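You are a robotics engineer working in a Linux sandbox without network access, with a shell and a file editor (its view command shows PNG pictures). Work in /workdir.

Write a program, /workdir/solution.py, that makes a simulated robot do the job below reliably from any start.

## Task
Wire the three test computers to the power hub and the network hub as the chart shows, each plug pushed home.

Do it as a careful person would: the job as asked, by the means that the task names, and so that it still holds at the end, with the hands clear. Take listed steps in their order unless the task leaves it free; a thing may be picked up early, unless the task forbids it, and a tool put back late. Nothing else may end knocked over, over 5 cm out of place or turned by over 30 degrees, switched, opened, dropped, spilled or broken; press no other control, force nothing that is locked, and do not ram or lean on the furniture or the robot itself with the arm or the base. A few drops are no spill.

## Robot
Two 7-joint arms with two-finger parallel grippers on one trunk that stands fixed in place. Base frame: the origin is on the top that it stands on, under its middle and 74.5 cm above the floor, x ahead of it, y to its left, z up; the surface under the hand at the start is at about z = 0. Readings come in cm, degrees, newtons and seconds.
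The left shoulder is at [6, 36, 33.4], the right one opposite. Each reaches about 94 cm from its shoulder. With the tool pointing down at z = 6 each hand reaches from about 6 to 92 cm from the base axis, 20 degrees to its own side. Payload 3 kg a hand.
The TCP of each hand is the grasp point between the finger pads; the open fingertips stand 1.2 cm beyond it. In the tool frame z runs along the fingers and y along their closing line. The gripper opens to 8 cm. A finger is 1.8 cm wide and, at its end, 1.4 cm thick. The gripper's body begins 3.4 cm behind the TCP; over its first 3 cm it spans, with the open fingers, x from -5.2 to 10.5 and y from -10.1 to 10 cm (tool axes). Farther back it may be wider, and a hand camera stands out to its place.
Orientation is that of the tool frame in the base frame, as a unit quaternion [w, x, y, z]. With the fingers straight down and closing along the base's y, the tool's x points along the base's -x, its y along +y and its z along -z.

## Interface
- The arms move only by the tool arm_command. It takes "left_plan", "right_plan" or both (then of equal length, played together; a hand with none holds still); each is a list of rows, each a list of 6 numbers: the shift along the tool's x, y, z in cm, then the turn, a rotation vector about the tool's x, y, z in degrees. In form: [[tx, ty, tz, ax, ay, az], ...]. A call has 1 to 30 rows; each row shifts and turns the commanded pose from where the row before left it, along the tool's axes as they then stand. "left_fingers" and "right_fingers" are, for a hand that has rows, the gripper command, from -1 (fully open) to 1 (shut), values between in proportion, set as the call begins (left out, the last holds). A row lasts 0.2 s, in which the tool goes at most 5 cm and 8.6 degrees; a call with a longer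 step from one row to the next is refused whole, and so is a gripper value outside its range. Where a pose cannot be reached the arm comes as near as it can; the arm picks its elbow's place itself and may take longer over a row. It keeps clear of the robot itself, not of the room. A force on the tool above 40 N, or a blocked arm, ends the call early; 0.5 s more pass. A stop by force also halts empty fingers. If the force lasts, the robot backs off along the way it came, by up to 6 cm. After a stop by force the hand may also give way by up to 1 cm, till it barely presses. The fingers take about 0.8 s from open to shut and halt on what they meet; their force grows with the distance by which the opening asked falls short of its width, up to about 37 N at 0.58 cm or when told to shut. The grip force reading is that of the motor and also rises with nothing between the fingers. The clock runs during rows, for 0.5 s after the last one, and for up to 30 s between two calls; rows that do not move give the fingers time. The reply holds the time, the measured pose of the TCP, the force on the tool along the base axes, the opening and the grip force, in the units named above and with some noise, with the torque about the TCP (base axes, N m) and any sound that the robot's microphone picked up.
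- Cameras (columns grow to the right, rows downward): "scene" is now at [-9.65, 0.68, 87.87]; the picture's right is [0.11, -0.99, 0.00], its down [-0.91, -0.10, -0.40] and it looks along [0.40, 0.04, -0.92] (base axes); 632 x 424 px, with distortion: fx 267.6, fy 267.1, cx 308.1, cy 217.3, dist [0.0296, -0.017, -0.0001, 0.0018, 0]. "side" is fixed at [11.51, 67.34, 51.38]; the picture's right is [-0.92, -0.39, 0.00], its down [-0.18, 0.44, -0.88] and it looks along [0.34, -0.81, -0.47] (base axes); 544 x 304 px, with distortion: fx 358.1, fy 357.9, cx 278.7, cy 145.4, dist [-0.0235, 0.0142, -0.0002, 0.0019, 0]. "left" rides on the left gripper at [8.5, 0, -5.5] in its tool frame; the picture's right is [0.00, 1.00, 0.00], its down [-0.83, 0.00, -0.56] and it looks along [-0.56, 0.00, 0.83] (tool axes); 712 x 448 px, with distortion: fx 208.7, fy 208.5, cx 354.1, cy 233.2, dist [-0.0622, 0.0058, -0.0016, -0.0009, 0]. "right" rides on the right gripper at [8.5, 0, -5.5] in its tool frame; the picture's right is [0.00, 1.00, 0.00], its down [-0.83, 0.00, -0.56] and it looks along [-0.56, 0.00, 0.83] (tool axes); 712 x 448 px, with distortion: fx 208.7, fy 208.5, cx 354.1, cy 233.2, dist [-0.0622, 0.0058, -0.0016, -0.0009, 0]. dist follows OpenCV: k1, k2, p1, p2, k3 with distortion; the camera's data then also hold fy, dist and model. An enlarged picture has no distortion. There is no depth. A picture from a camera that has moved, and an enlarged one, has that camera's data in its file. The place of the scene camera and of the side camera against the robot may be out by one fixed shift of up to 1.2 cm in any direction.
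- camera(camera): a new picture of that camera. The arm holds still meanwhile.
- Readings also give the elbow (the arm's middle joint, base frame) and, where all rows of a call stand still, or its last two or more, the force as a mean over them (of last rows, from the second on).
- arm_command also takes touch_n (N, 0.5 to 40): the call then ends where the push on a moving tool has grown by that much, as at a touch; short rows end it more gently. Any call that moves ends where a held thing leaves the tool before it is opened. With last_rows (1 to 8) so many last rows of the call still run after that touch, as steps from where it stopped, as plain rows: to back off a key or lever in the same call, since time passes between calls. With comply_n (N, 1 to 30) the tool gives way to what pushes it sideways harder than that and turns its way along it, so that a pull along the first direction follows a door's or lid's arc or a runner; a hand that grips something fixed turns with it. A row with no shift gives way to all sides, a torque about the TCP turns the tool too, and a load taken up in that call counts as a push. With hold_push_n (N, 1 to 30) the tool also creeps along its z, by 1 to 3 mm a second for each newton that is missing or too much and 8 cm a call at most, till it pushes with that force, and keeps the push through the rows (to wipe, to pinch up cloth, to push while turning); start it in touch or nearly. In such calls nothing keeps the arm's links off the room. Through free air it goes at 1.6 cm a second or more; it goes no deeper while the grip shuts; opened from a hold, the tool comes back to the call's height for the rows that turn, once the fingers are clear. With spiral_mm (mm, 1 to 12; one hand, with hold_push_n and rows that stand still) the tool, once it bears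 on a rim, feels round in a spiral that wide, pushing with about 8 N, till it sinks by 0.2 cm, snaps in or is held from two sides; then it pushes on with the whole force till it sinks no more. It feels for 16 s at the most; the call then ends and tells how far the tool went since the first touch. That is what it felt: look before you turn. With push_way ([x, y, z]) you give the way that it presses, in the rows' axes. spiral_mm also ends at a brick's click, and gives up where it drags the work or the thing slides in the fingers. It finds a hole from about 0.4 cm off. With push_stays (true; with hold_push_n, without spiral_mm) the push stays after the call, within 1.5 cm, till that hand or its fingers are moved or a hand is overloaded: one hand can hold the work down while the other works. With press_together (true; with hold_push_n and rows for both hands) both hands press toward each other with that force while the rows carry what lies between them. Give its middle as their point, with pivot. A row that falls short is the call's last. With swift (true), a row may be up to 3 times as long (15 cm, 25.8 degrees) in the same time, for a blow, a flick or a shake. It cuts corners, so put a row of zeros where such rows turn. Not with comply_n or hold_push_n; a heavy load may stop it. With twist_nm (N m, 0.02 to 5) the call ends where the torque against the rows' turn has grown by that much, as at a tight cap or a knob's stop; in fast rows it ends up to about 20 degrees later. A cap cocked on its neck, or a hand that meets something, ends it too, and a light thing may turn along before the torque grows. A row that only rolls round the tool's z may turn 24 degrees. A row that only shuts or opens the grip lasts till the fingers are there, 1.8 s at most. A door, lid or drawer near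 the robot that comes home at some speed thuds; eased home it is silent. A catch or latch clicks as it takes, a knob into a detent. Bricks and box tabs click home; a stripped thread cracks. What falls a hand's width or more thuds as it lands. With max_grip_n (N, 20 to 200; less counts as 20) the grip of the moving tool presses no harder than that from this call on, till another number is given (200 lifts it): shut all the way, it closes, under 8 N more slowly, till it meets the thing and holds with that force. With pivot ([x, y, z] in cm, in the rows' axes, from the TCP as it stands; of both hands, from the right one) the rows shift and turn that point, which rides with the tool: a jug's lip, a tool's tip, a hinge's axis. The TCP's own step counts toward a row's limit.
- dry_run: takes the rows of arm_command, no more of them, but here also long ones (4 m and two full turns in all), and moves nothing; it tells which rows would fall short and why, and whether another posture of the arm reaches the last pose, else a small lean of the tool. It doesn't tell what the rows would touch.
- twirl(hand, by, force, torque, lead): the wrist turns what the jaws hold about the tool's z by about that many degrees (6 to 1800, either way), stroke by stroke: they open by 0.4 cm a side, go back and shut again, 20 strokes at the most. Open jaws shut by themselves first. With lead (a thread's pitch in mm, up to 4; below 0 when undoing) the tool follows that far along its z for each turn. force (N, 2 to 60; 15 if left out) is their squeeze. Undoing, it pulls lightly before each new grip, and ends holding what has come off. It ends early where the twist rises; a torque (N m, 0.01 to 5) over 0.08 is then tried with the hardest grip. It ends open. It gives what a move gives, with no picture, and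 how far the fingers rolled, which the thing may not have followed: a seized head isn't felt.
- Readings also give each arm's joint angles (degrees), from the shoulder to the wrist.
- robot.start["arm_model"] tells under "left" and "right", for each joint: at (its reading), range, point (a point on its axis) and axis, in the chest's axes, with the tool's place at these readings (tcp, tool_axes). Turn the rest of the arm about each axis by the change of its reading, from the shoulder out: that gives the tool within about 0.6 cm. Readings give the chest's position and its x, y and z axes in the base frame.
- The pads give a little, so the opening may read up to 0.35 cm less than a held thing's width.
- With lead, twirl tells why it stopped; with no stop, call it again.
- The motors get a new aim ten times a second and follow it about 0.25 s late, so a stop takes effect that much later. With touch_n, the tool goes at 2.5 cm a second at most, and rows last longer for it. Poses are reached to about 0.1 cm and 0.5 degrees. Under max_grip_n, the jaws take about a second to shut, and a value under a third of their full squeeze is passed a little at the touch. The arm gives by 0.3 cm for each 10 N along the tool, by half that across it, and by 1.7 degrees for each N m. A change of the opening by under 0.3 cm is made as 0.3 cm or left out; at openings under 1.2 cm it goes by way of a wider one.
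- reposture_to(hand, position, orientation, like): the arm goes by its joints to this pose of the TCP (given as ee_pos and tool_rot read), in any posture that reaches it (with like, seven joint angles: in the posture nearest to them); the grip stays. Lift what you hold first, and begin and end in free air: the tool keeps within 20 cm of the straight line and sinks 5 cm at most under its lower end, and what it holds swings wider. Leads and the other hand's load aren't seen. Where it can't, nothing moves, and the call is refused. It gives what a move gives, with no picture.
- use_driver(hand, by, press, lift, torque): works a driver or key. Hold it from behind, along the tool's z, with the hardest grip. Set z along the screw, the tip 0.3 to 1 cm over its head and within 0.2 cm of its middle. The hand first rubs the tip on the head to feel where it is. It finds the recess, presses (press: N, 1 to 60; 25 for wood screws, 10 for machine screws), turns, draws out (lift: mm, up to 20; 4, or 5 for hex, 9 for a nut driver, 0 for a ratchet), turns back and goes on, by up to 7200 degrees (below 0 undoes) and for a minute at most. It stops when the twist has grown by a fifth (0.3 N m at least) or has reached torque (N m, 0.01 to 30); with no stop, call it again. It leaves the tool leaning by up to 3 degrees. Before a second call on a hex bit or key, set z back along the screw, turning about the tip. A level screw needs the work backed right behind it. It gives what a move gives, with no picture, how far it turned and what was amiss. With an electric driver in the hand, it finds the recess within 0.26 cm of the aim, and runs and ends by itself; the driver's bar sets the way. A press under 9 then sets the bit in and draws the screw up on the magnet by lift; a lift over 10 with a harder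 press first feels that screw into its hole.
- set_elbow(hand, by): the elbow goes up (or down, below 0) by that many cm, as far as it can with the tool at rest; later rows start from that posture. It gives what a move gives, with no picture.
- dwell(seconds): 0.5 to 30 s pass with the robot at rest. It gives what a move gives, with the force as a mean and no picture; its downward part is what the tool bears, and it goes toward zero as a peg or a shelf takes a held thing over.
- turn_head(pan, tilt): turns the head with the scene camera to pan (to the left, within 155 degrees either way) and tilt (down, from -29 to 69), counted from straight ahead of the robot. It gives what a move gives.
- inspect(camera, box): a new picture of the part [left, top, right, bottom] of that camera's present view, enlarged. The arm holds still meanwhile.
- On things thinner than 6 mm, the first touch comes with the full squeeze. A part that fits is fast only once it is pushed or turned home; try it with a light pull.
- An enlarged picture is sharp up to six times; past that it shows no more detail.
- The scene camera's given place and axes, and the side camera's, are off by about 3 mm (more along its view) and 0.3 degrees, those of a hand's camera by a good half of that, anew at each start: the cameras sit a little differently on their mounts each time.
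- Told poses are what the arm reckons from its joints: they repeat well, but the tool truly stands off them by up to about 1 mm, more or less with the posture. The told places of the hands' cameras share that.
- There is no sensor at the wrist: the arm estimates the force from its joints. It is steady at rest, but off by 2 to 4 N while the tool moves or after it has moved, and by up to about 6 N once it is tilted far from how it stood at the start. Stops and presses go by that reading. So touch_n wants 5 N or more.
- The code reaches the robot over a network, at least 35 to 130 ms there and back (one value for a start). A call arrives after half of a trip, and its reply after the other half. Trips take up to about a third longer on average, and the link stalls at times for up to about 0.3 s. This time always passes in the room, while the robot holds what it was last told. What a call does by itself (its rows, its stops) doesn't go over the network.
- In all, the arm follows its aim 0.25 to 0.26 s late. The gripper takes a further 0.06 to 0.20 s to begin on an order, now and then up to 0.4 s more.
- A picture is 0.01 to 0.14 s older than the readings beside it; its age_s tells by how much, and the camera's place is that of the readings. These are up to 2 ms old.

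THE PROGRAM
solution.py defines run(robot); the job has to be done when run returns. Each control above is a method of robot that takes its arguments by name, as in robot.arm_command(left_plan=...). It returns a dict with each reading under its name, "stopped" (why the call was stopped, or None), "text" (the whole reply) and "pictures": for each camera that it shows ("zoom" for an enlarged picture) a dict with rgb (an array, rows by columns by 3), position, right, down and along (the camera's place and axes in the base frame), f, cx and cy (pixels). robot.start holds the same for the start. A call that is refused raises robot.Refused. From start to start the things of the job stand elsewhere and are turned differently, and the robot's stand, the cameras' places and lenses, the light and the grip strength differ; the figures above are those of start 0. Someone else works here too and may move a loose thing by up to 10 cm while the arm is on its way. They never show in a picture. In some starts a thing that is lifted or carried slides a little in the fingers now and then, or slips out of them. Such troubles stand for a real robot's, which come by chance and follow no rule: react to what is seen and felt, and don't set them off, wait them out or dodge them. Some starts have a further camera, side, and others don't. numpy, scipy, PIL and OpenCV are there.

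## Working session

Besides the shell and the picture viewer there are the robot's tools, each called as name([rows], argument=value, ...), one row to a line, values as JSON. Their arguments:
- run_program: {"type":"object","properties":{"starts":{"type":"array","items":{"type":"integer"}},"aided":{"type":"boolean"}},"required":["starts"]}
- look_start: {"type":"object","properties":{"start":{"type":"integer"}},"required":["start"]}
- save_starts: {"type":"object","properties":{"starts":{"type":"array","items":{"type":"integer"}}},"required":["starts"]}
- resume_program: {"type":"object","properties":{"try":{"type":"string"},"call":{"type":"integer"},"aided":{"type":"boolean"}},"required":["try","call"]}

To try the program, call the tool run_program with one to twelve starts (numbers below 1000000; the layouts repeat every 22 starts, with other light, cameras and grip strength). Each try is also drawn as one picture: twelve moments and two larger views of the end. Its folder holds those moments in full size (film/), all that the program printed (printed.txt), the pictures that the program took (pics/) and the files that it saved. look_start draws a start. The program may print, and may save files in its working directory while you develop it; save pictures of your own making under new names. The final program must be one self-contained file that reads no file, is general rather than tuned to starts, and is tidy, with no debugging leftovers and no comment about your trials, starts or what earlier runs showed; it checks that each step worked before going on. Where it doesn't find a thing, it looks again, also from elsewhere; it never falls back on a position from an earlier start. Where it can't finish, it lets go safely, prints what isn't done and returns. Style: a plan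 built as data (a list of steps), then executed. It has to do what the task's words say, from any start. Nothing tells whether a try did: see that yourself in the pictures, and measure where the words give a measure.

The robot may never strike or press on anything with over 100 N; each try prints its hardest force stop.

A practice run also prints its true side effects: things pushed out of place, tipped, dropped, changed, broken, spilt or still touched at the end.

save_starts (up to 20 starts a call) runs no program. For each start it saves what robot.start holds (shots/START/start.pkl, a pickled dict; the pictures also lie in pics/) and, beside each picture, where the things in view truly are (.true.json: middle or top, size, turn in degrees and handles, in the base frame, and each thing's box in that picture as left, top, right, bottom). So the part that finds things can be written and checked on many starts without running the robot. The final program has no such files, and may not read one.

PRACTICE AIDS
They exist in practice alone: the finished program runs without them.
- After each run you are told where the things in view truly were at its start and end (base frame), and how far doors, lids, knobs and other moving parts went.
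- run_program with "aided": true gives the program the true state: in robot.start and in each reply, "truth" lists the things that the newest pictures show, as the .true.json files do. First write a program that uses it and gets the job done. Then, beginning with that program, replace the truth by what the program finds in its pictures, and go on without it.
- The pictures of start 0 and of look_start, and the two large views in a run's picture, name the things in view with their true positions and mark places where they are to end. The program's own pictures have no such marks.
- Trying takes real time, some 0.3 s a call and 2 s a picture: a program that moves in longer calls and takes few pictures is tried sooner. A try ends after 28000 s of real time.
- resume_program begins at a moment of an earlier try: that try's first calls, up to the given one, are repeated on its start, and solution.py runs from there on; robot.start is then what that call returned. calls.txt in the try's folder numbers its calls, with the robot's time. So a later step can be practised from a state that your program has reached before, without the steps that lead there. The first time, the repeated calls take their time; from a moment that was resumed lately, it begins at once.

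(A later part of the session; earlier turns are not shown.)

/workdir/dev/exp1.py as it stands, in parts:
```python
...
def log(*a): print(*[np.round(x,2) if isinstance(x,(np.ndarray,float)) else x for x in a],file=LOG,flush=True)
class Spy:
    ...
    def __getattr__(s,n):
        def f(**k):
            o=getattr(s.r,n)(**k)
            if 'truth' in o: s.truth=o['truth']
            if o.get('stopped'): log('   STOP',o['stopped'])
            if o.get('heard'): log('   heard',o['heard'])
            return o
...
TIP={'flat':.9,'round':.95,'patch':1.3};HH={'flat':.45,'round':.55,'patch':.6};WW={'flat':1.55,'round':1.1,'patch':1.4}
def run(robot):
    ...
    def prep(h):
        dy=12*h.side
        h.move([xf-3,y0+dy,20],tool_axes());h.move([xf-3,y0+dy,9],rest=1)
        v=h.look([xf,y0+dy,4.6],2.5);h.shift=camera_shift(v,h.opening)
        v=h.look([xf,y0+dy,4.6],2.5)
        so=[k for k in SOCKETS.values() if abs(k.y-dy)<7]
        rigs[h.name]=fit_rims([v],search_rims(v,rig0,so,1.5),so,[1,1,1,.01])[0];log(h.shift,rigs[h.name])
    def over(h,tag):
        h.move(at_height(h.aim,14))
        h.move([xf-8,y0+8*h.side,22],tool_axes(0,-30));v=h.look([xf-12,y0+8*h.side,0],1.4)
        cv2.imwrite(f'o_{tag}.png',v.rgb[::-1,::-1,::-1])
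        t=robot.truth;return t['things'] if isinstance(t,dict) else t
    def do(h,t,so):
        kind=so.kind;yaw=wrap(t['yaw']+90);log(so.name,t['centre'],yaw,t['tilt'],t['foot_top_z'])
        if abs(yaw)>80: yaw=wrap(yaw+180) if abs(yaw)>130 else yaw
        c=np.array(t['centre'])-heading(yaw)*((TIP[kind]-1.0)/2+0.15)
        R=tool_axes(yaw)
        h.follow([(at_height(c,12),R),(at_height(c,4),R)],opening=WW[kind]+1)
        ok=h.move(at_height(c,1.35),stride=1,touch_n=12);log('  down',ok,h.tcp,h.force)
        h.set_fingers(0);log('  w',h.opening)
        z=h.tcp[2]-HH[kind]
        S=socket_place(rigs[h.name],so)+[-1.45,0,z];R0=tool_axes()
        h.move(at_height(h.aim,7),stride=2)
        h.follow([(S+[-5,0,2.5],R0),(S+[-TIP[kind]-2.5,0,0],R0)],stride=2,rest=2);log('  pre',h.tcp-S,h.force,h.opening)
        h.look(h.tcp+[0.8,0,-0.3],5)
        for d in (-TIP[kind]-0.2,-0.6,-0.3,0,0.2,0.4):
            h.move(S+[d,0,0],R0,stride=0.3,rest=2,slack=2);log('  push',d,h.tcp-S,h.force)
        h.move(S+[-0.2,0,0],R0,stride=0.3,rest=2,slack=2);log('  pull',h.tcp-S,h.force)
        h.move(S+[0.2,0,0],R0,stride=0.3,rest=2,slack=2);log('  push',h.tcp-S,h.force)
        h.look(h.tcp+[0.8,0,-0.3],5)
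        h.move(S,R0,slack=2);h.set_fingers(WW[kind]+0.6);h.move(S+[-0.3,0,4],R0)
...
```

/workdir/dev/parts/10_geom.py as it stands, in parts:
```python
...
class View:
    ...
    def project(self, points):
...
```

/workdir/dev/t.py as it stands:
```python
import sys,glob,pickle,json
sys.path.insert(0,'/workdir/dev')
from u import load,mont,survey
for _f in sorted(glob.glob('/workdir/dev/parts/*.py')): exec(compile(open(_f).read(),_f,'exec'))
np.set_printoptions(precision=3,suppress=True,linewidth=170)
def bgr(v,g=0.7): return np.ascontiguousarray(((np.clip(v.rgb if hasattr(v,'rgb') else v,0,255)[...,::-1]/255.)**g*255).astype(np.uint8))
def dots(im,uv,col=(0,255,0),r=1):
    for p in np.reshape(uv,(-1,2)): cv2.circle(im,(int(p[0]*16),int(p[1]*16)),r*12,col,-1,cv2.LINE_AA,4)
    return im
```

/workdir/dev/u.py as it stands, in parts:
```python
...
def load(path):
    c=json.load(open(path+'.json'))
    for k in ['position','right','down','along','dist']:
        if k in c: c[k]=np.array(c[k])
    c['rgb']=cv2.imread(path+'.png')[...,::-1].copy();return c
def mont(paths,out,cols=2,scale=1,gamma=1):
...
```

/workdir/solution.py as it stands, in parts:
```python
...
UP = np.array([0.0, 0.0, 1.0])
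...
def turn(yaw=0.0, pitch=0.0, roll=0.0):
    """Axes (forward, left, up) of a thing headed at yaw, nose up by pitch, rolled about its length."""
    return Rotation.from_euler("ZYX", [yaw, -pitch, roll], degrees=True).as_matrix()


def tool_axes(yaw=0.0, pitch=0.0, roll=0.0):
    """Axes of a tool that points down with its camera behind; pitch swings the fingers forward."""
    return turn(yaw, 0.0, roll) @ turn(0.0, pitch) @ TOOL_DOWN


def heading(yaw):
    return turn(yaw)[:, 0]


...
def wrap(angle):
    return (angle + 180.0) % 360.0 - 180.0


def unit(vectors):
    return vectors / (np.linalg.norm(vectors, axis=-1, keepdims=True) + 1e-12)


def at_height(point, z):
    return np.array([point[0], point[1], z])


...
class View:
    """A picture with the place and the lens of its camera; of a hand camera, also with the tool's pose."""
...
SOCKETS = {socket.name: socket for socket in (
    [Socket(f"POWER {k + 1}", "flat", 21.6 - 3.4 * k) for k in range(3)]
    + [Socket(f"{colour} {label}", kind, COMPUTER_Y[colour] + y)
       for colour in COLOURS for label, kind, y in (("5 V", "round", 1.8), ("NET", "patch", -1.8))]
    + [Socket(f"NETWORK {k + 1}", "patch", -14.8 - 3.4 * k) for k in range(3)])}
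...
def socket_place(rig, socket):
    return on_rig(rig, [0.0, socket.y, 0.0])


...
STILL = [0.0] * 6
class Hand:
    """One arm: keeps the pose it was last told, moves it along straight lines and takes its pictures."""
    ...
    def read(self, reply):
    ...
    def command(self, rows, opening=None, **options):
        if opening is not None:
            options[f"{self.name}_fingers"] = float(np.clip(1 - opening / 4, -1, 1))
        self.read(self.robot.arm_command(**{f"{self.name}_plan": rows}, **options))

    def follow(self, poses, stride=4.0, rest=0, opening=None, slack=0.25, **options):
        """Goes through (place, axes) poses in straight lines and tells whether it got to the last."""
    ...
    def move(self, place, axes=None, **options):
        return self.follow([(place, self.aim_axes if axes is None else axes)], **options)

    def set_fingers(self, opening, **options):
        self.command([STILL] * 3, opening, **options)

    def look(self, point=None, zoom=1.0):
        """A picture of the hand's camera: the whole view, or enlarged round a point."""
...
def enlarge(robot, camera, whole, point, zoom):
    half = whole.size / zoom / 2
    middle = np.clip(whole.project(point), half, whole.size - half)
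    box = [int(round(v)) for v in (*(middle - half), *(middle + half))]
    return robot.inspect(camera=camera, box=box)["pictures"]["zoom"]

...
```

View /workdir/tmp/c.png

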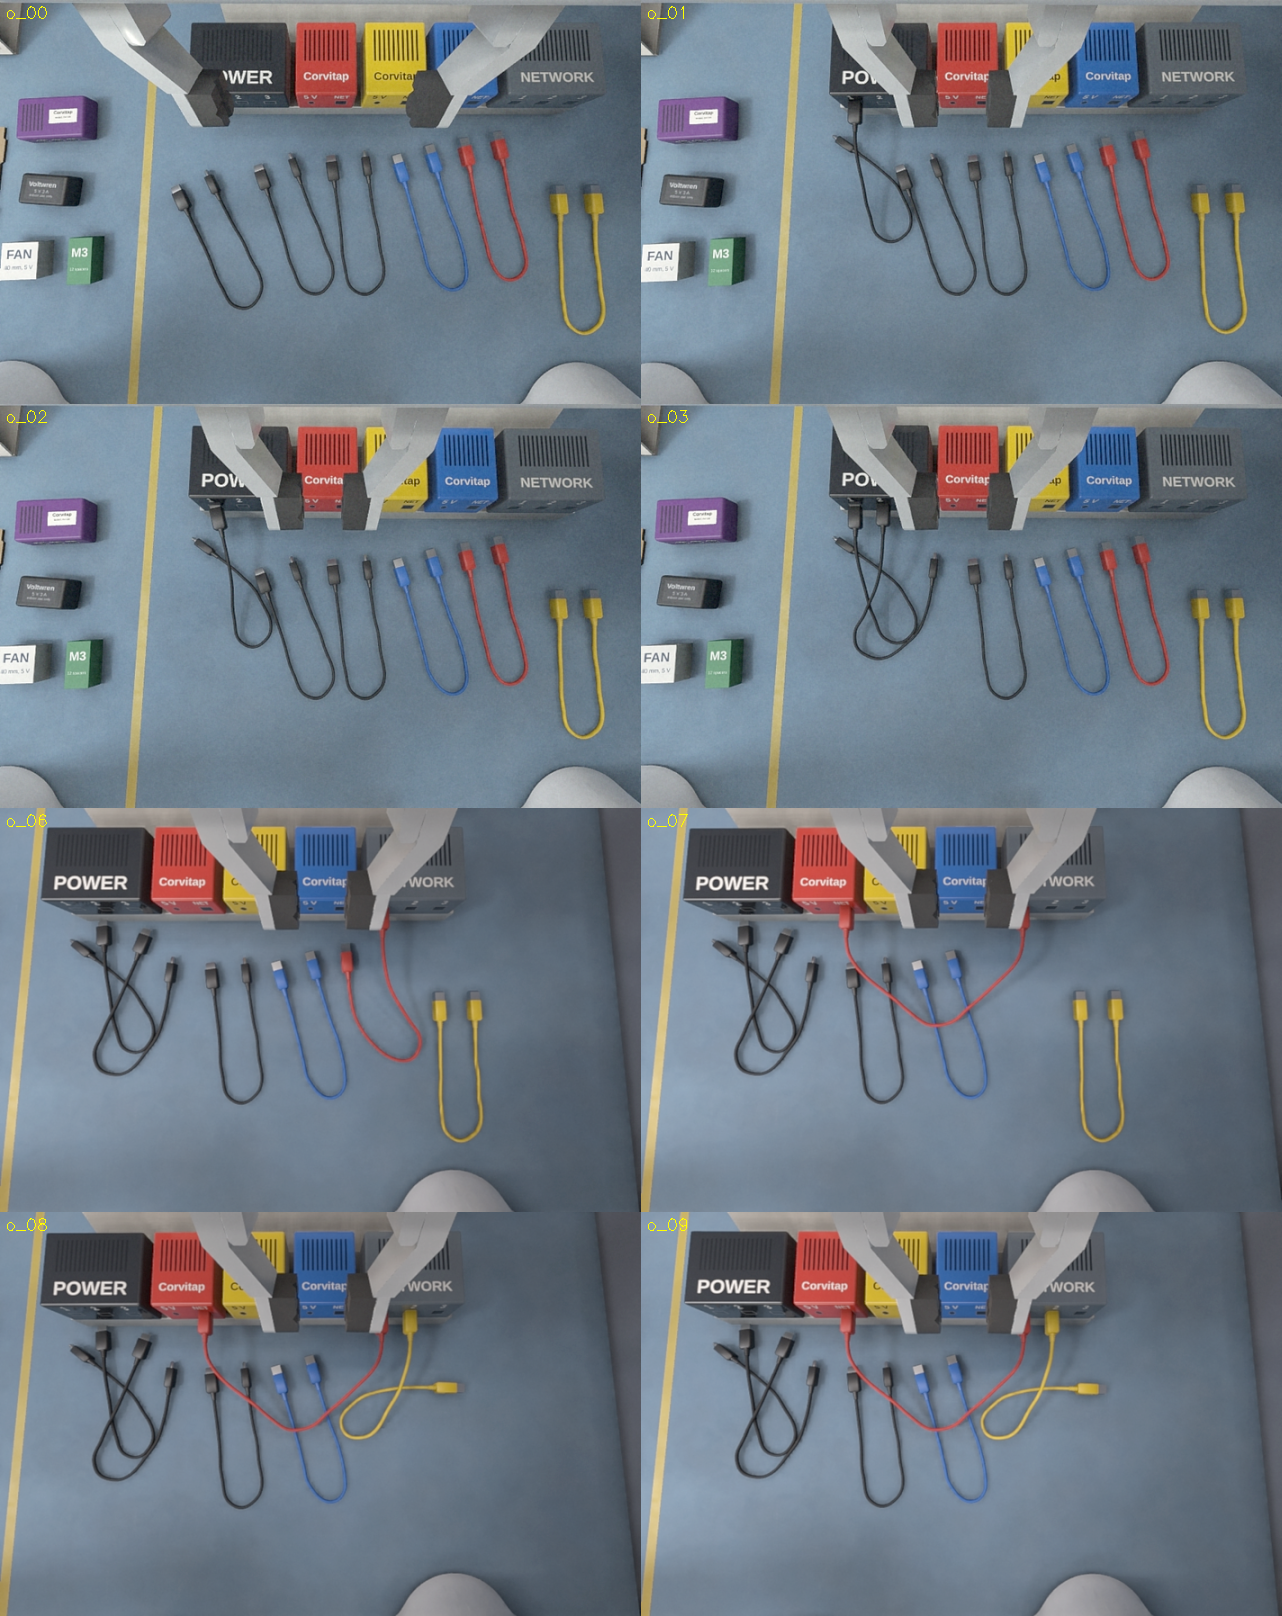

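```bash
cd /workdir && cat > dev/exp2.py <<'EOF'

import pickle
def run(robot):
    h=Hand(robot,'left');r=Hand(robot,'right')
    r.move([45,-45,35],tool_axes())
    v=View(robot.start['pictures']['scene'])
    out=[]
    P=np.array([40.,5,45]);ray=unit(P-v.eye)
    z=unit(np.cross(ray,UP));z=z if z[1]<0 else -z
    for k,(x,op) in enumerate([(ray,2.2),(np.cross(ray,z),2.2),(-ray,2.2)]):
        A=np.stack([x,np.cross(z,x),z],1);q=Rotation.from_matrix(A).as_quat()
        try:
            rep=robot.reposture_to(hand='left',position=[float(a) for a in P+4*z],orientation=[float(q[3]),*map(float,q[:3])])
        except robot.Refused as e: print(e);continue
        h.read(rep);h.aim,h.aim_axes=h.tcp,h.axes
        h.set_fingers(op)
        out.append((h.tcp,h.axes,enlarge(robot,'scene',v,P-3*z,3)))
    pickle.dump(out,open('g.pkl','wb'))
EOF
cat dev/parts/*.py dev/exp2.py > solution.py
```

```text
(no output)
```

run_program(starts=[0])

```text
start 0: the program ran to its end; ended at 18 s after 10 calls; force stops 0; side effects: none; picture: runs/009_start0/film.png
truly, at the start (base frame, cm): power lead middle [22.8, 20.4, 0.3]; flat power plug middle [32.9, 19.6, 0.5], turned -108.0 degrees; round power plug middle [31.5, 15.2, 0.6], turned -108.0 degrees; power lead middle [21.8, 5.9, 0.3]; flat power plug middle [32.1, 8.2, 0.5], turned -85.0 degrees; round power plug middle [31.1, 4.7, 0.6], turned -81.0 degrees; power lead middle [24.3, -2.3, 0.3]; flat power plug middle [33.9, -0.8, 0.5], turned -91.0 degrees; round power plug middle [34.3, -4.4, 0.6], turned -91.0 degrees; red patch lead middle [22.7, -23.2, 0.3]; red patch plug middle [32.1, -19.0, 0.6], turned -79.0 degrees; red patch plug middle [33.0, -23.5, 0.6], turned -79.0 degrees; yellow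 patch lead middle [24.0, -30.2, 0.3]; yellow patch plug middle [34.0, -27.5, 0.6], turned -88.0 degrees; yellow patch plug middle [34.1, -32.1, 0.6], turned -88.0 degrees; blue patch lead middle [23.2, -9.1, 0.3]
truly, at the end (base frame, cm): power lead middle [22.8, 20.4, 0.3]; flat power plug middle [32.9, 19.6, 0.5], turned -108.0 degrees; round power plug middle [31.5, 15.2, 0.6], turned -108.0 degrees; power lead middle [21.8, 5.9, 0.3]; flat power plug middle [32.1, 8.2, 0.5], turned -85.0 degrees; round power plug middle [31.1, 4.7, 0.6], turned -81.0 degrees; power lead middle [24.3, -2.3, 0.3]; flat power plug middle [33.9, -0.8, 0.5], turned -91.0 degrees; round power plug middle [34.3, -4.4, 0.6], turned -91.0 degrees; red patch lead middle [22.7, -23.2, 0.3]; red patch plug middle [32.1, -19.0, 0.6], turned -79.0 degrees; red patch plug middle [33.0, -23.5, 0.6], turned -79.0 degrees; yellow patch lead middle [24.0, -30.2, 0.3]; yellow patch plug middle [34.0, -27.5, 0.6], turned -88.0 degrees; yellow patch plug middle [34.1, -32.1, 0.6], turned -88.0 degrees; blue patch lead middle [23.2, -9.1, 0.3]
```

```bash
cd /workdir && cat runs/009_start0/printed.txt; python -c "
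import sys;sys.path.insert(0,'dev')
from t import *
o=pickle.load(open('runs/009_start0/g.pkl','rb'));ims=[]
for tcp,A,p in o:
    v=View(p);im=cv2.resize(bgr(v),None,fx=1.6,fy=1.6,interpolation=cv2.INTER_CUBIC)
    ray=unit(tcp-v.eye);ax=0 if abs(ray@A[:,1])>0.8 else 1
    for a in range(-12,13,2):
        for z in range(-16,3,2):
            q=np.zeros(3);q[ax]=a;q[2]=z;uv=v.project(tcp+A@q)*1.6
            dots(im,uv,(0,0,255) if a==0 or z==0 else (0,255,0),2)
            if z==2: cv2.putText(im,str(a),tuple(uv.astype(int)),0,0.4,(0,255,255))
    ims.append(im[:,130:900])
mont(ims,'tmp/a.png',2)"
```

```text
(no output)
```

View /workdir/tmp/a.png

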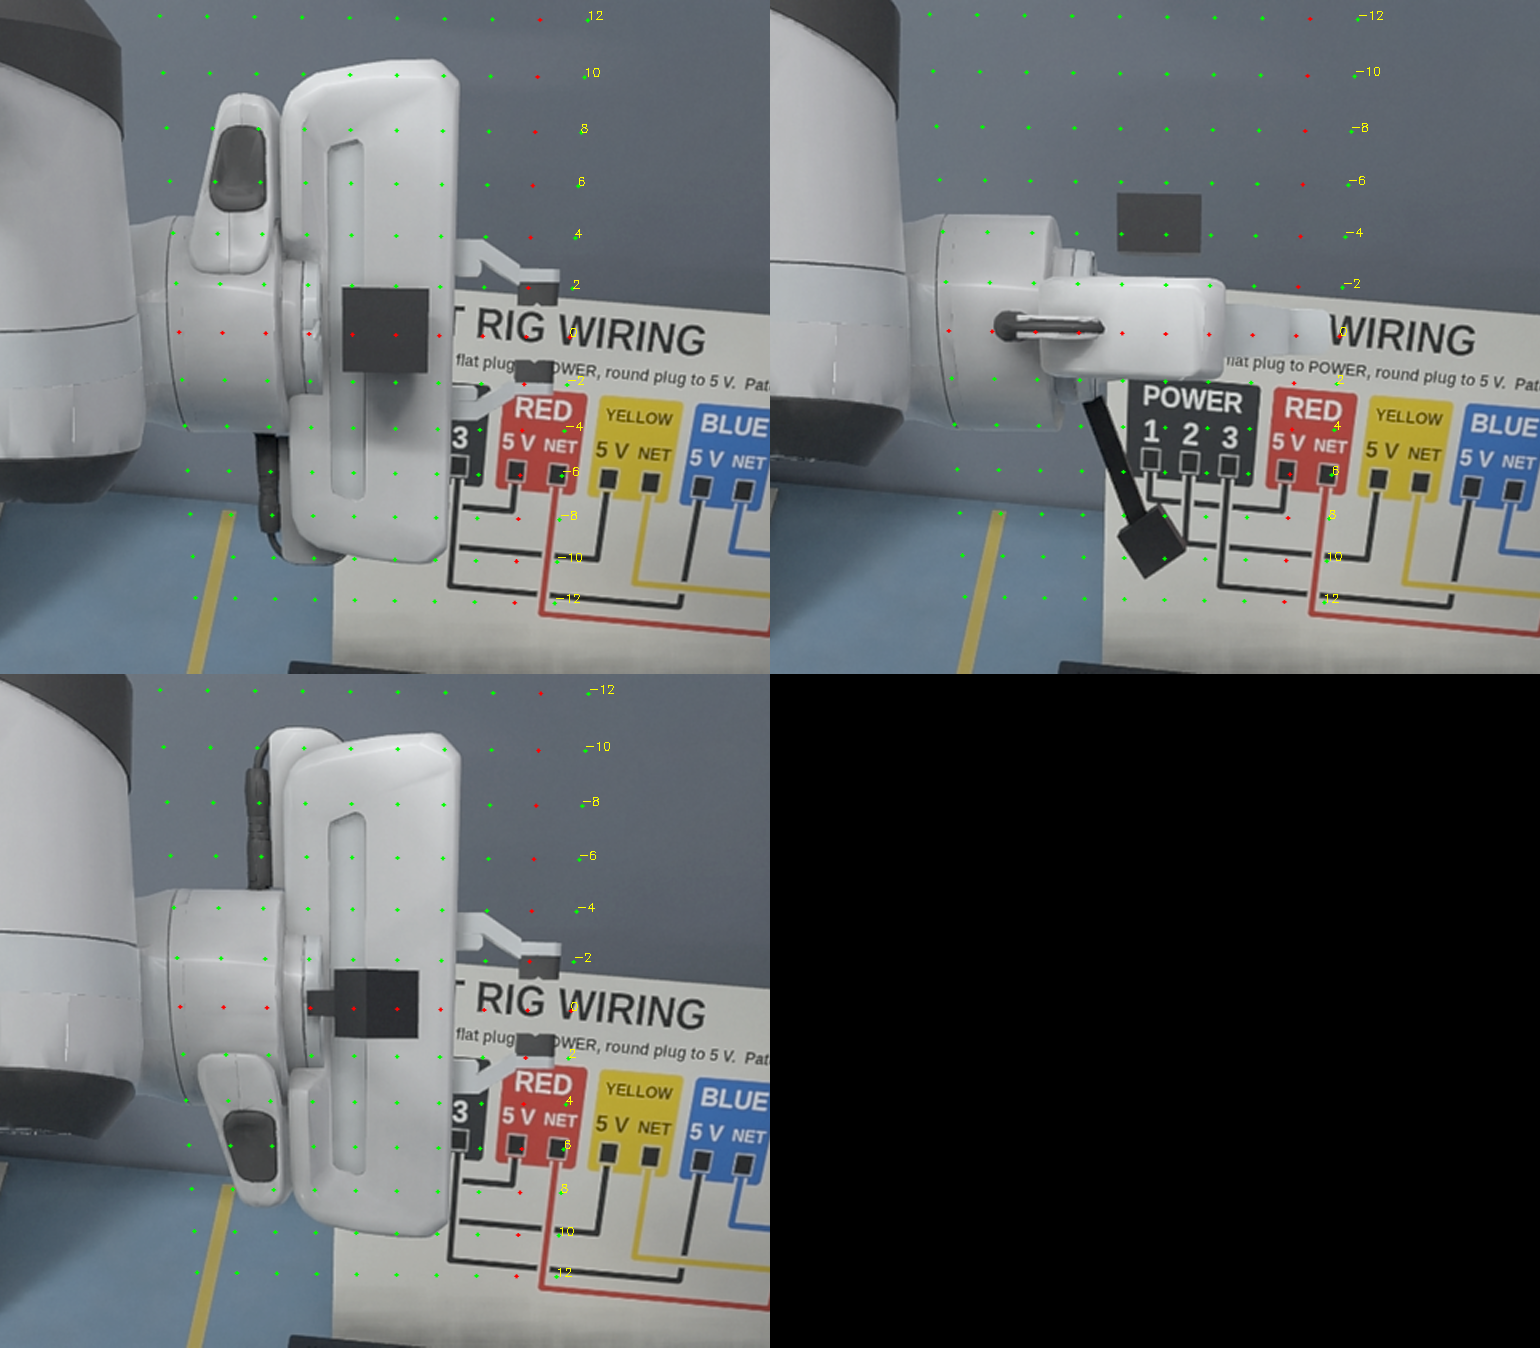

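```bash
cd /workdir && python - <<'EOF'
s=open('dev/exp1.py').read()
head=s[:s.index("    def do(h,t,so):")]
open('dev/exphead.py','w').write(head)
open('dev/exp3.py','w').write(head+'''
    def test(h,t,so):
        kind=so.kind;yaw=wrap(t['yaw']+90);log(so.name,t['centre'],yaw)
        c=np.array(t['centre'])-heading(yaw)*((TIP[kind]-1.0)/2+0.15)
        R=tool_axes(yaw,12)
        h.follow([(at_height(c,12),R),(at_height(c,4),R)],opening=WW[kind]+1)
        ok=h.move(at_height(c,1.45),stride=1,touch_n=12);log('  down',ok,h.tcp,h.force)
        h.set_fingers(0);log('  w',h.opening)
        z=h.tcp[2]-HH[kind]
        M=socket_place(rigs[h.name],so);off=np.array([-1.45-TIP[kind],0,z]);R0=tool_axes(0,12)
        h.move(at_height(h.aim,7),stride=2)
        h.follow([(M+off+[-1,0,2.5],R0),(M+off+[-1,0,0],R0)],stride=2,rest=2)
        h.move(M+off+[TIP[kind]+0.5,0,0],stride=0.3,rest=2,slack=2);log('  first',h.tcp-M-off,h.force)
        for d in (-0.2,-0.4,-0.6,-0.8,-1.0,-1.2):
            h.move(M+off+[TIP[kind]+d,0,0],stride=0.3,rest=2,slack=2);log('  pull',d,h.tcp-M-off,h.force)
        for dy,dz,dp,dr in [(0,0,0,0),(0,.1,0,0),(0,-.1,0,0),(0,.2,0,0),(0,-.2,0,0),(0,.3,0,0),(0,-.3,0,0),(.15,0,0,0),(-.25,0,0,0),(0,0,6,0),(0,0,-6,0),(0,0,-12,0),(0,0,0,8)]:
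            T=turn(0,dp,dr);A=T@R0;S=M+[0,dy,dz]+T@off
            h.move(h.aim*[0,1,1]+[M[0]+off[0]-0.8,0,0],stride=0.5,slack=2)
            h.move(S+[-0.8,0,0],A,rest=2)
            h.move(S+[TIP[kind]+0.8,0,0],A,stride=0.2,touch_n=23,slack=2);hd=h.heard
            log('  try',(dy,dz,dp,dr),'depth-tip',h.tcp-S-[TIP[kind],0,0],h.force,hd)
            if 'snap' not in hd:
                h.move(S+[-0.1,0,0],A,stride=0.3,slack=2)
                h.command([STILL]*2,hold_push_n=20,spiral_mm=4,push_way=[float(a) for a in h.axes.T@[1,0,0]])
                log('     spiral',h.tcp-S-[TIP[kind],0,0],h.force,h.heard);h.aim,h.aim_axes=h.tcp,h.axes
            h.move(h.aim*[0,1,1]+[M[0]+off[0]-0.8,0,0],stride=0.5,slack=2)
            h.look(h.tcp+[0.8,0,-0.3],5)
        h.move(M+off+[-1,0,0],R0);h.move(M+off+[TIP[kind]+0.5,0,0],stride=0.3,rest=2,slack=2);h.move(M+off+[TIP[kind],0,0],slack=2)
        h.set_fingers(WW[kind]+0.6);h.move(h.aim+[-0.3,0,4])
    h=H['left'];prep(h);T=over(h,'00')
    test(h,[t for t in T if t['name'].startswith('round')][0],SOCKETS['red 5 V'])
    test(h,[t for t in T if t['name'].startswith('flat')][2],SOCKETS['POWER 3']);over(h,'01')
    h.move(at_height(h.aim,30),tool_axes());h.move(park['left'])
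    h=H['right'];prep(h);T=over(h,'02')
    test(h,[t for t in T if t['name']=='yellow patch plug'][0],SOCKETS['NETWORK 2']);over(h,'03')
''')
EOF
sed -i "s/if o.get('stopped'): log('   STOP',o\['stopped'\])/if o.get('stopped') and 'as much as was asked' not in o['stopped']: log('   STOP',o['stopped'][:150])/; s/            if o.get('heard'): log('   heard',o\['heard'\])/            if o.get('heard') and o['heard']!='snap': log('   heard',o['heard'])\n            if 'spiral_mm' in k: log('   text',o['text'][:260])/" dev/exp3.py
cat dev/parts/*.py dev/exp3.py > solution.py
```

```text
(no output)
```

run_program(starts=[0], aided=true)

```text
start 0: the program ran to its end; ended at 555 s after 324 calls; force stops 0; side effects: none; picture: runs/010_start0/film.png
truly, at the start (base frame, cm): power lead middle [22.8, 20.4, 0.3]; flat power plug middle [32.9, 19.6, 0.5], turned -108.0 degrees; round power plug middle [31.5, 15.2, 0.6], turned -108.0 degrees; power lead middle [21.8, 5.9, 0.3]; flat power plug middle [32.1, 8.2, 0.5], turned -85.0 degrees; round power plug middle [31.1, 4.7, 0.6], turned -81.0 degrees; power lead middle [24.3, -2.3, 0.3]; flat power plug middle [33.9, -0.8, 0.5], turned -91.0 degrees; round power plug middle [34.3, -4.4, 0.6], turned -91.0 degrees; red patch lead middle [22.7, -23.2, 0.3]; red patch plug middle [32.1, -19.0, 0.6], turned -79.0 degrees; red patch plug middle [33.0, -23.5, 0.6], turned -79.0 degrees; yellow patch lead middle [24.0, -30.2, 0.3]; yellow patch plug middle [34.0, -27.5, 0.6], turned -88.0 degrees; yellow patch plug middle [34.1, -32.1, 0.6], turned -88.0 degrees; blue patch lead middle [23.2, -9.1, 0.3]
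truly, at the end (base frame, cm): power lead middle [28.4, 7.3, 1.5]; flat power plug middle [34.1, 18.4, 0.5], turned -40.0 degrees; round power plug middle [39.2, 2.8, 4.2], turned -90.0 degrees; power lead middle [21.8, 5.9, 0.3]; flat power plug middle [32.1, 8.1, 0.5], turned -86.0 degrees; round power plug middle [31.1, 4.6, 0.6], turned -81.0 degrees; power lead middle [28.1, 5.1, 1.6]; flat power plug middle [39.2, 7.8, 4.2], turned -90.0 degrees; round power plug middle [35.0, -3.6, 0.6], turned -125.0 degrees; red patch lead middle [22.7, -23.2, 0.3]; red patch plug middle [32.1, -19.0, 0.6], turned -79.0 degrees; red patch plug middle [33.0, -23.5, 0.6], turned -79.0 degrees; yellow patch lead middle [28.1, -25.2, 1.7]; yellow patch plug middle [39.3, -25.2, 4.3], turned -90.0 degrees; yellow patch plug middle [35.0, -32.0, 0.6], turned -112.0 degrees; blue patch lead middle [23.2, -9.1, 0.3]
[ WARN:0@15.774] global loadsave.cpp:1063 imwrite_ Unsupported depth image for selected encoder is fallbacked to CV_8U.
```

```bash
cd /workdir; cut -c1-330 runs/010_start0/log.txt
```

```text
[-0.08  0.1  -0.1 ] [40.41 -6.94  4.12 -0.  ]
red 5 V [31.5, 15.2, 0.6] -18.0
  down True [31.34 15.22  1.45] [ 0.  -0.4 -0.2]
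  w 1.01
  first [ 1.02 -0.03  0.07] [-13.95  -0.69   3.6 ]
  pull -0.2 [ 1.01 -0.04  0.06] [ 3.94 -2.72  0.57]
  pull -0.4 [ 0.82 -0.05  0.07] [ 6.94 -2.6   0.9 ]
  pull -0.6 [ 0.61 -0.04  0.05] [ 7.07 -1.98  1.4 ]
   heard pop
  pull -0.8 [ 0.11 -0.05  0.04] [-0.94 -1.43  2.99]
  pull -1.0 [-0.07  0.04 -0.07] [ 0.29 -0.2   0.17]
  pull -1.2 [-0.28 -0.   -0.07] [0.42 0.73 0.13]
  try (0, 0, 0, 0) depth-tip [ 0.05 -0.05  0.08] [-0.9 -0.7  0.5] snap
   heard pop
  try (0, 0.1, 0, 0) depth-tip [ 0.06 -0.05 -0.03] [-21.6   1.3   6. ] snap
   heard pop
  try (0, -0.1, 0, 0) depth-tip [-0.83 -0.03  0.13] [-4.2 -1.1  3.9] 
   STOP stopped in row 2 (left hand): it sank and bears again, or is held from two sides; the commanded pose is now the measured one
   text t: 60.1
left_ee_pos: [39.04, 2.8, 5.12]
left_tool_rot: [0.093, 0.002, 0.996, 0.001]
left_wrist_force: [-3.4, 1.1, 1.2]
left_mean force: [-9.77, 0.18, 0.44]
left_ft_torque: [-0.08, -0.52, 0.04]
left_grip_width: 1.01
left_finger_force: 37.4
left_joint angles: [-
     spiral [ 0.08 -0.06  0.19] [-9.77  0.18  0.44] snap
   heard pop
  try (0, 0.2, 0, 0) depth-tip [ 0.07 -0.06 -0.14] [-22.4  -1.1   0.5] snap
   heard pop
  try (0, -0.2, 0, 0) depth-tip [-0.83  0.06  0.01] [-2.4  0.2  0.3] 
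   STOP stopped in row 2 (left hand): it sank and bears again, or is held from two sides; the commanded pose is now the measured one
   text t: 78.9
left_ee_pos: [39.06, 2.81, 5.09]
left_tool_rot: [0.094, 0.0, 0.996, 0.003]
left_wrist_force: [-1.5, 0.4, 0.7]
left_mean force: [-10.22, 0.71, 1.6]
left_ft_torque: [-0.3, -0.08, -0.07]
left_grip_width: 1.01
left_finger_force: 37.3
left_joint angles: [-1
     spiral [ 0.1  -0.05  0.26] [-10.22   0.71   1.6 ] snap
   heard pop
  try (0, 0.3, 0, 0) depth-tip [ 0.1  -0.07 -0.23] [-19.2  -1.3  -5. ] snap
   heard pop
  try (0, -0.3, 0, 0) depth-tip [-0.86  0.01  0.04] [-1.1 -0.5 -0.6] 
   STOP stopped in row 2 (left hand): it sank and bears again, or is held from two sides; the commanded pose is now the measured one
   text t: 98.2
left_ee_pos: [39.06, 2.8, 5.11]
left_tool_rot: [0.094, 0.002, 0.996, 0.001]
left_wrist_force: [-3.7, 1.5, 0.8]
left_mean force: [-10.45, 0.71, 1.12]
left_ft_torque: [-0.14, -0.3, -0.03]
left_grip_width: 1.01
left_finger_force: 37.3
left_joint angles: [
     spiral [ 0.1  -0.06  0.38] [-10.45   0.71   1.12] snap
   heard pop
  try (0.15, 0, 0, 0) depth-tip [ 0.1  -0.18  0.04] [-20.1  -2.1   3.1] snap
   heard pop
  try (-0.25, 0, 0, 0) depth-tip [-0.9   0.14 -0.  ] [-1.6  0.8 -0.2] 
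   STOP stopped in row 2 (left hand): it sank and bears again, or is held from two sides; the commanded pose is now the measured one
   text t: 116.3
left_ee_pos: [39.06, 2.79, 5.11]
left_tool_rot: [0.087, 0.002, 0.996, 0.009]
left_wrist_force: [-2.9, 0.3, -1.1]
left_mean force: [-11.24, 1.62, 0.45]
left_ft_torque: [-0.3, -0.23, -0.18]
left_grip_width: 1.01
left_finger_force: 36.9
left_joint angles
     spiral [0.1  0.18 0.08] [-11.24   1.62   0.45] snap
   heard pop
  try (0, 0, 6, 0) depth-tip [-0.44 -0.04  0.03] [-3.7 -0.5 -0.5] 
   STOP stopped in row 2 (left hand): it sank and bears again, or is held from two sides; the commanded pose is now the measured one
   text t: 131.0
left_ee_pos: [38.44, 2.8, 4.86]
left_tool_rot: [0.143, 0.0, 0.99, -0.003]
left_wrist_force: [-1.4, -1.0, -0.5]
left_mean force: [-7.57, -1.15, -1.74]
left_ft_torque: [-0.06, -0.14, 0.04]
left_grip_width: 1.01
left_finger_force: 37.2
left_joint angles:
     spiral [-0.44 -0.06  0.08] [-7.57 -1.15 -1.74] 
  try (0, 0, -6, 0) depth-tip [-0.19 -0.07 -0.04] [ 4.  -1.2 -1.4] 
   STOP stopped in row 2 (left hand): it sank and bears again, or is held from two sides; the commanded pose is now the measured one
   text t: 146.9
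left_ee_pos: [38.66, 2.87, 5.4]
left_tool_rot: [0.027, 0.008, 1.0, -0.006]
left_wrist_force: [-1.9, 0.7, -1.1]
left_mean force: [-10.79, -1.17, 0.58]
left_ft_torque: [-0.05, -0.21, -0.07]
left_grip_width: 1.01
left_finger_force: 37.3
left_joint angles
     spiral [-0.41  0.01  0.12] [-10.79  -1.17   0.58] 
  try (0, 0, -12, 0) depth-tip [-0.69 -0.06  0.06] [-4.8 -0.2  0.7] 
   STOP stopped in row 2 (left hand): it sank and bears again, or is held from two sides; the commanded pose is now the measured one
   text t: 164.7
left_ee_pos: [38.54, 2.86, 5.66]
left_tool_rot: [-0.03, 0.006, 0.999, -0.01]
left_wrist_force: [-4.0, 0.7, 2.9]
left_mean force: [-10.29, -1.35, 1.17]
left_ft_torque: [-0.07, -0.14, 0.08]
left_grip_width: 1.01
left_finger_force: 36.7
left_joint angles
     spiral [-0.66 -0.    0.15] [-10.29  -1.35   1.17] 
  try (0, 0, 0, 8) depth-tip [ 0.07 -0.04  0.05] [-1.5  0.9  0.1] snap
   heard pop
POWER 3 [33.9, -0.8, 0.5] -1.0
  down True [33.88 -0.74  1.39] [-1.2  1.1  1.2]
  w 1.5
  first [ 1.   -0.02  0.05] [-14.44  -0.04   6.2 ]
  pull -0.2 [ 0.98 -0.02  0.03] [ 3.53 -1.78  1.49]
  pull -0.4 [ 0.85 -0.03  0.04] [ 7.43 -1.49  0.57]
  pull -0.6 [ 0.65 -0.04  0.02] [ 7.83 -2.34  1.13]
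   heard pop
  pull -0.8 [ 0.13 -0.04  0.03] [-0.21 -0.01  3.65]
  pull -1.0 [-0.05 -0.   -0.1 ] [ 0.12  0.16 -0.01]
  pull -1.2 [-0.24 -0.02 -0.1 ] [-0.27  0.07 -0.73]
  try (0, 0, 0, 0) depth-tip [-0.85  0.02  0.03] [-5.1  0.6  4.5] 
   STOP stopped in row 2 (left hand): it sank and bears again, or is held from two sides; the commanded pose is now the measured one
   text t: 209.3
left_ee_pos: [39.08, 7.84, 5.15]
left_tool_rot: [0.091, 0.002, 0.996, -0.004]
left_wrist_force: [-2.6, 1.8, 1.2]
left_mean force: [-10.22, 0.92, 1.59]
left_ft_torque: [-0.15, -0.02, -0.16]
left_grip_width: 1.5
left_finger_force: 37.0
left_joint angles
     spiral [ 0.12 -0.02  0.09] [-10.22   0.92   1.59] snap
   heard pop
  try (0, 0.1, 0, 0) depth-tip [ 0.11 -0.04 -0.04] [-3.3  0.7  0. ] snap
   heard pop
  try (0, -0.1, 0, 0) depth-tip [-0.76 -0.01  0.12] [-2.4  0.5  3.6] 
   STOP stopped in row 2 (left hand): it sank and bears again, or is held from two sides; the commanded pose is now the measured one
   text t: 228.2
left_ee_pos: [39.09, 7.84, 5.14]
left_tool_rot: [0.091, 0.002, 0.996, 0.003]
left_wrist_force: [-1.6, -0.8, 1.6]
left_mean force: [-10.15, 0.26, 2.01]
left_ft_torque: [-0.02, -0.21, 0.1]
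left_grip_width: 1.5
left_finger_force: 36.9
left_joint angles: 
     spiral [ 0.13 -0.02  0.18] [-10.15   0.26   2.01] snap
   heard pop
  try (0, 0.2, 0, 0) depth-tip [ 0.12 -0.04 -0.13] [-23.2   2.3   3.4] snap
   heard pop
  try (0, -0.2, 0, 0) depth-tip [-0.79 -0.01 -0.07] [-2.2  1.9 -1.1] 
   STOP stopped in row 2 (left hand): it sank and bears again, or is held from two sides; the commanded pose is now the measured one
   text t: 246.9
left_ee_pos: [39.1, 7.83, 5.13]
left_tool_rot: [0.089, 0.003, 0.996, 0.0]
left_wrist_force: [-2.8, 1.6, 1.2]
left_mean force: [-11.25, 0.04, 1.98]
left_ft_torque: [-0.3, -0.24, -0.13]
left_grip_width: 1.5
left_finger_force: 37.4
left_joint angles: [-9
     spiral [ 0.14 -0.03  0.27] [-11.25   0.04   1.98] snap
   heard pop
  try (0, 0.3, 0, 0) depth-tip [ 0.15 -0.03 -0.23] [-21.5  -1.2  -4.8] snap
   heard pop
  try (0, -0.3, 0, 0) depth-tip [-0.79 -0.05  0.02] [-2.8  0.5 -0.1] 
   STOP stopped in row 2 (left hand): it sank and bears again, or is held from two sides; the commanded pose is now the measured one
   text t: 267.1
left_ee_pos: [39.08, 7.84, 5.15]
left_tool_rot: [0.091, 0.001, 0.996, 0.001]
left_wrist_force: [-2.3, 1.0, 0.2]
left_mean force: [-10.12, 0.88, 0.77]
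left_ft_torque: [-0.31, -0.16, 0.07]
left_grip_width: 1.5
left_finger_force: 37.1
left_joint angles: 
     spiral [ 0.12 -0.02  0.39] [-10.12   0.88   0.77] snap
   heard pop
  try (0.15, 0, 0, 0) depth-tip [-0.78  0.01 -0.06] [-3.2  0.5  0.7] 
   STOP stopped in row 2 (left hand): it sank and bears again, or is held from two sides; the commanded pose is now the measured one
   text t: 279.4
left_ee_pos: [39.09, 7.81, 5.14]
left_tool_rot: [0.091, 0.001, 0.996, 0.001]
left_wrist_force: [-4.1, -0.1, 1.8]
left_mean force: [-10.2, 0.99, 0.83]
left_ft_torque: [-0.03, -0.47, 0.2]
left_grip_width: 1.5
left_finger_force: 36.7
left_joint angles: [
     spiral [ 0.13 -0.2   0.08] [-10.2    0.99   0.83] snap
   heard pop
  try (-0.25, 0, 0, 0) depth-tip [-0.78 -0.04  0.01] [-1.8  1.5 -0.4] 
   STOP stopped in row 2 (left hand): it sank and bears again, or is held from two sides; the commanded pose is now the measured one
   text t: 292.9
left_ee_pos: [39.12, 7.84, 5.19]
left_tool_rot: [0.082, 0.006, 0.997, 0.001]
left_wrist_force: [-2.7, -1.3, 2.1]
left_mean force: [-10.2, 0.51, 1.27]
left_ft_torque: [0.06, -0.09, -0.05]
left_grip_width: 1.5
left_finger_force: 36.9
left_joint angles: 
     spiral [0.16 0.23 0.13] [-10.2    0.51   1.27] snap
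   heard pop
  try (0, 0, 6, 0) depth-tip [-0.61 -0.04  0.05] [-3.3  0.3 -0.6] 
   STOP stopped in row 2 (left hand): it sank and bears again, or is held from two sides; the commanded pose is now the measured one
   text t: 307.4
left_ee_pos: [38.49, 7.73, 4.89]
left_tool_rot: [0.152, -0.013, 0.988, 0.0]
left_wrist_force: [-2.6, 2.3, -0.4]
left_mean force: [-10.45, 0.8, 0.32]
left_ft_torque: [-0.23, -0.15, 0.09]
left_grip_width: 1.5
left_finger_force: 37.4
left_joint angles: [
     spiral [-0.39 -0.13  0.08] [-10.45   0.8    0.32] 
  try (0, 0, -6, 0) depth-tip [ 0.08 -0.04 -0.02] [-2.9 -0.1  1.9] snap
   heard pop
  try (0, 0, -12, 0) depth-tip [-0.66 -0.04  0.03] [-6.1 -0.4  3.3] 
   STOP stopped in row 2 (left hand): it sank and bears again, or is held from two sides; the commanded pose is now the measured one
   text t: 328.2
left_ee_pos: [38.54, 7.78, 5.58]
left_tool_rot: [-0.01, -0.007, 1.0, -0.01]
left_wrist_force: [-2.8, 0.7, 1.3]
left_mean force: [-8.86, -0.55, 2.02]
left_ft_torque: [-0.07, -0.2, 0.04]
left_grip_width: 1.5
left_finger_force: 36.8
left_joint angles: [-
     spiral [-0.67 -0.08  0.05] [-8.86 -0.55  2.02] 
  try (0, 0, 0, 8) depth-tip [-0.66 -0.03  0.05] [-4.8  2.6  0. ] 
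   STOP stopped in row 2 (left hand): it sank and bears again, or is held from two sides; the commanded pose is now the measured one
   text t: 341.8
left_ee_pos: [38.35, 7.7, 5.2]
left_tool_rot: [0.089, 0.004, 0.995, 0.054]
left_wrist_force: [-3.6, 0.8, 0.7]
left_mean force: [-8.56, 0.07, -0.76]
left_ft_torque: [-0.1, -0.03, -0.16]
left_grip_width: 1.5
left_finger_force: 36.2
left_joint angles: [-
     spiral [-0.61 -0.03  0.15] [-8.56  0.07 -0.76] 
[-0.03  0.19 -0.03] [40.53 -7.    4.24 -0.  ]
NETWORK 2 [34.0, -27.5, 0.6] 2.0
  down True [ 33.79 -27.48   1.44] [-0.2  1.7  1.3]
  w 1.32
  first [ 1.44 -0.1  -0.07] [-15.89  -1.71  -0.02]
  pull -0.2 [ 1.4  -0.09 -0.09] [11.1  -3.02 -3.51]
  pull -0.4 [ 1.23 -0.06 -0.08] [12.78 -2.18 -4.09]
  pull -0.6 [ 1.04 -0.06 -0.1 ] [13.62 -2.89 -2.16]
  pull -0.8 [ 0.62 -0.06 -0.07] [ 5.93 -2.34 -2.14]
   heard pop
  pull -1.0 [ 0.29 -0.05 -0.09] [ 2.02 -1.43 -1.37]
  pull -1.2 [ 0.11  0.04 -0.04] [0.76 0.51 1.84]
  try (0, 0, 0, 0) depth-tip [-1.14  0.04  0.01] [ 0.3  2.2 -0.5] 
   STOP stopped in row 2 (right hand): it sank and bears again, or is held from two sides; the commanded pose is now the measured one
   text t: 395.0
left_ee_pos: [42.01, 37.94, 34.99]
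left_tool_rot: [0.001, -0.001, 1.0, 0.0]
left_wrist_force: [-2.1, -0.3, 1.7]
left_mean force: [-2.24, -0.19, 1.73]
left_ft_torque: [0.1, -0.56, -0.11]
left_grip_width: 2.2
left_finger_force: 0.0
left_joint angles: [-
     spiral [ 0.14 -0.14 -0.03] [-8.87  1.8   0.86] snap
   heard pop
  try (0, 0.1, 0, 0) depth-tip [ 0.16 -0.11 -0.13] [-1.1 -1.4 -1.2] snap
   heard pop
  try (0, -0.1, 0, 0) depth-tip [-1.17  0.08  0.14] [-2.4  0.2  0.3] 
   STOP stopped in row 2 (right hand): it sank and bears again, or is held from two sides; the commanded pose is now the measured one
   text t: 414.9
left_ee_pos: [42.01, 37.94, 34.98]
left_tool_rot: [0.001, -0.001, 1.0, 0.0]
left_wrist_force: [-2.3, -0.1, 1.9]
left_mean force: [-2.27, -0.18, 1.83]
left_ft_torque: [0.1, -0.57, -0.13]
left_grip_width: 2.2
left_finger_force: 0.1
left_joint angles: [-
     spiral [ 0.18 -0.13  0.09] [-8.28  1.7   0.81] snap
   heard pop
  try (0, 0.2, 0, 0) depth-tip [ 0.16 -0.11 -0.22] [-2.3  2.4 -2.7] snap
   heard pop
  try (0, -0.2, 0, 0) depth-tip [-1.17  0.1   0.19] [-1.8  2.3  1. ] 
   STOP stopped in row 2 (right hand): it sank and bears again, or is held from two sides; the commanded pose is now the measured one
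   text t: 434.1
left_ee_pos: [42.01, 37.94, 34.99]
left_tool_rot: [0.001, -0.001, 1.0, 0.0]
left_wrist_force: [-2.2, 0.0, 1.7]
left_mean force: [-2.26, 0.02, 1.92]
left_ft_torque: [0.08, -0.56, -0.15]
left_grip_width: 2.2
left_finger_force: 0.0
left_joint angles: [-1
     spiral [ 0.18 -0.11  0.18] [-8.59  0.28  2.03] snap
   heard pop
  try (0, 0.3, 0, 0) depth-tip [-0.07 -0.13 -0.3 ] [ 7.2  0.4 -1.4] 
   STOP stopped in row 2 (right hand): it sank and bears again, or is held from two sides; the commanded pose is now the measured one
   text t: 448.3
left_ee_pos: [42.01, 37.94, 34.98]
left_tool_rot: [0.001, -0.001, 1.0, 0.0]
left_wrist_force: [-2.1, 0.6, 1.6]
left_mean force: [-2.0, 0.66, 1.6]
left_ft_torque: [0.03, -0.54, -0.13]
left_grip_width: 2.2
left_finger_force: 0.1
left_joint angles: [-114
     spiral [-0.32 -0.1  -0.24] [-9.31  0.42  0.12] 
  try (0, -0.3, 0, 0) depth-tip [-1.04 -0.06  0.1 ] [-1.4  1.  -0.7] 
   STOP stopped in row 2 (right hand): it sank and bears again, or is held from two sides; the commanded pose is now the measured one
   text t: 462.2
left_ee_pos: [42.01, 37.94, 34.98]
left_tool_rot: [0.001, -0.001, 1.0, 0.0]
left_wrist_force: [-2.0, 0.6, 1.7]
left_mean force: [-2.04, 0.67, 1.65]
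left_ft_torque: [0.05, -0.52, -0.12]
left_grip_width: 2.2
left_finger_force: 0.1
left_joint angles: [-1
     spiral [ 0.13 -0.15  0.34] [-8.76  1.12  1.37] snap
   heard pop
  try (0.15, 0, 0, 0) depth-tip [-1.17 -0.02 -0.  ] [-2.5  1.6 -1.1] 
   STOP stopped in row 2 (right hand): it sank and bears again, or is held from two sides; the commanded pose is now the measured one
   text t: 475.0
left_ee_pos: [42.01, 37.94, 34.98]
left_tool_rot: [0.001, -0.001, 1.0, 0.0]
left_wrist_force: [-2.0, 0.5, 2.0]
left_mean force: [-2.11, 0.74, 1.79]
left_ft_torque: [0.06, -0.53, -0.13]
left_grip_width: 2.2
left_finger_force: 0.1
left_joint angles: [-1
     spiral [-0.01 -0.28  0.05] [-9.25  0.73  1.2 ] 
  try (-0.25, 0, 0, 0) depth-tip [-0.29  0.08  0.1 ] [ 0.2  0.8 -0.3] 
   STOP stopped in row 2 (right hand): it sank and bears again, or is held from two sides; the commanded pose is now the measured one
   text t: 487.7
left_ee_pos: [42.01, 37.94, 34.99]
left_tool_rot: [0.001, -0.001, 1.0, 0.0]
left_wrist_force: [-2.5, 0.5, 1.8]
left_mean force: [-2.35, 0.52, 1.78]
left_ft_torque: [0.02, -0.56, -0.18]
left_grip_width: 2.2
left_finger_force: 0.0
left_joint angles: [-1
     spiral [-0.32  0.1   0.08] [-8.12  1.66  1.69] 
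  try (0, 0, 6, 0) depth-tip [-0.43 -0.13  0.11] [-0.4  2.6  0.6] 
   STOP stopped in row 2 (right hand): it sank and bears again, or is held from two sides; the commanded pose is now the measured one
   text t: 502.3
left_ee_pos: [42.01, 37.94, 34.98]
left_tool_rot: [0.001, -0.001, 1.0, 0.0]
left_wrist_force: [-2.4, 0.6, 1.0]
left_mean force: [-2.33, 0.53, 1.31]
left_ft_torque: [0.0, -0.57, -0.18]
left_grip_width: 2.2
left_finger_force: 0.1
left_joint angles: [-11
     spiral [-0.4  -0.14  0.11] [-10.01   2.33   1.65] 
  try (0, 0, -6, 0) depth-tip [-0.57 -0.09 -0.06] [-1.  -0.4 -1.6] 
   STOP stopped in row 2 (right hand): it sank and bears again, or is held from two sides; the commanded pose is now the measured one
   text t: 514.8
left_ee_pos: [42.01, 37.94, 34.98]
left_tool_rot: [0.001, -0.001, 1.0, 0.0]
left_wrist_force: [-2.3, 0.8, 0.7]
left_mean force: [-2.33, 0.6, 0.78]
left_ft_torque: [-0.03, -0.56, -0.2]
left_grip_width: 2.2
left_finger_force: 0.1
left_joint angles: [-11
     spiral [-0.6  -0.11  0.01] [-7.75  0.98  1.56] 
  try (0, 0, -12, 0) depth-tip [-0.7  -0.11 -0.07] [-2.5 -0.9  1.2] 
   STOP stopped in row 2 (right hand): it sank and bears again, or is held from two sides; the commanded pose is now the measured one
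   text t: 529.8
left_ee_pos: [42.01, 37.94, 34.98]
left_tool_rot: [0.001, -0.001, 1.0, 0.0]
left_wrist_force: [-2.3, 0.8, 0.4]
left_mean force: [-2.13, 0.91, 0.5]
left_ft_torque: [-0.04, -0.56, -0.22]
left_grip_width: 2.2
left_finger_force: 0.1
left_joint angles: [-1
     spiral [-0.74 -0.1   0.03] [-9.08  1.24  0.86] 
  try (0, 0, 0, 8) depth-tip [-1.18  0.04 -0.06] [-2.1  1.6  0.7] 
   STOP stopped in row 2 (right hand): it sank and bears again, or is held from two sides; the commanded pose is now the measured one
   text t: 543.2
left_ee_pos: [42.01, 37.94, 34.98]
left_tool_rot: [0.001, -0.001, 1.0, 0.0]
left_wrist_force: [-2.1, 1.0, 0.3]
left_mean force: [-2.12, 1.04, 0.47]
left_ft_torque: [-0.04, -0.54, -0.22]
left_grip_width: 2.2
left_finger_force: 0.1
left_joint angles: [-
     spiral [-0.97 -0.2   0.05] [-7.77  1.97  1.43] 
```

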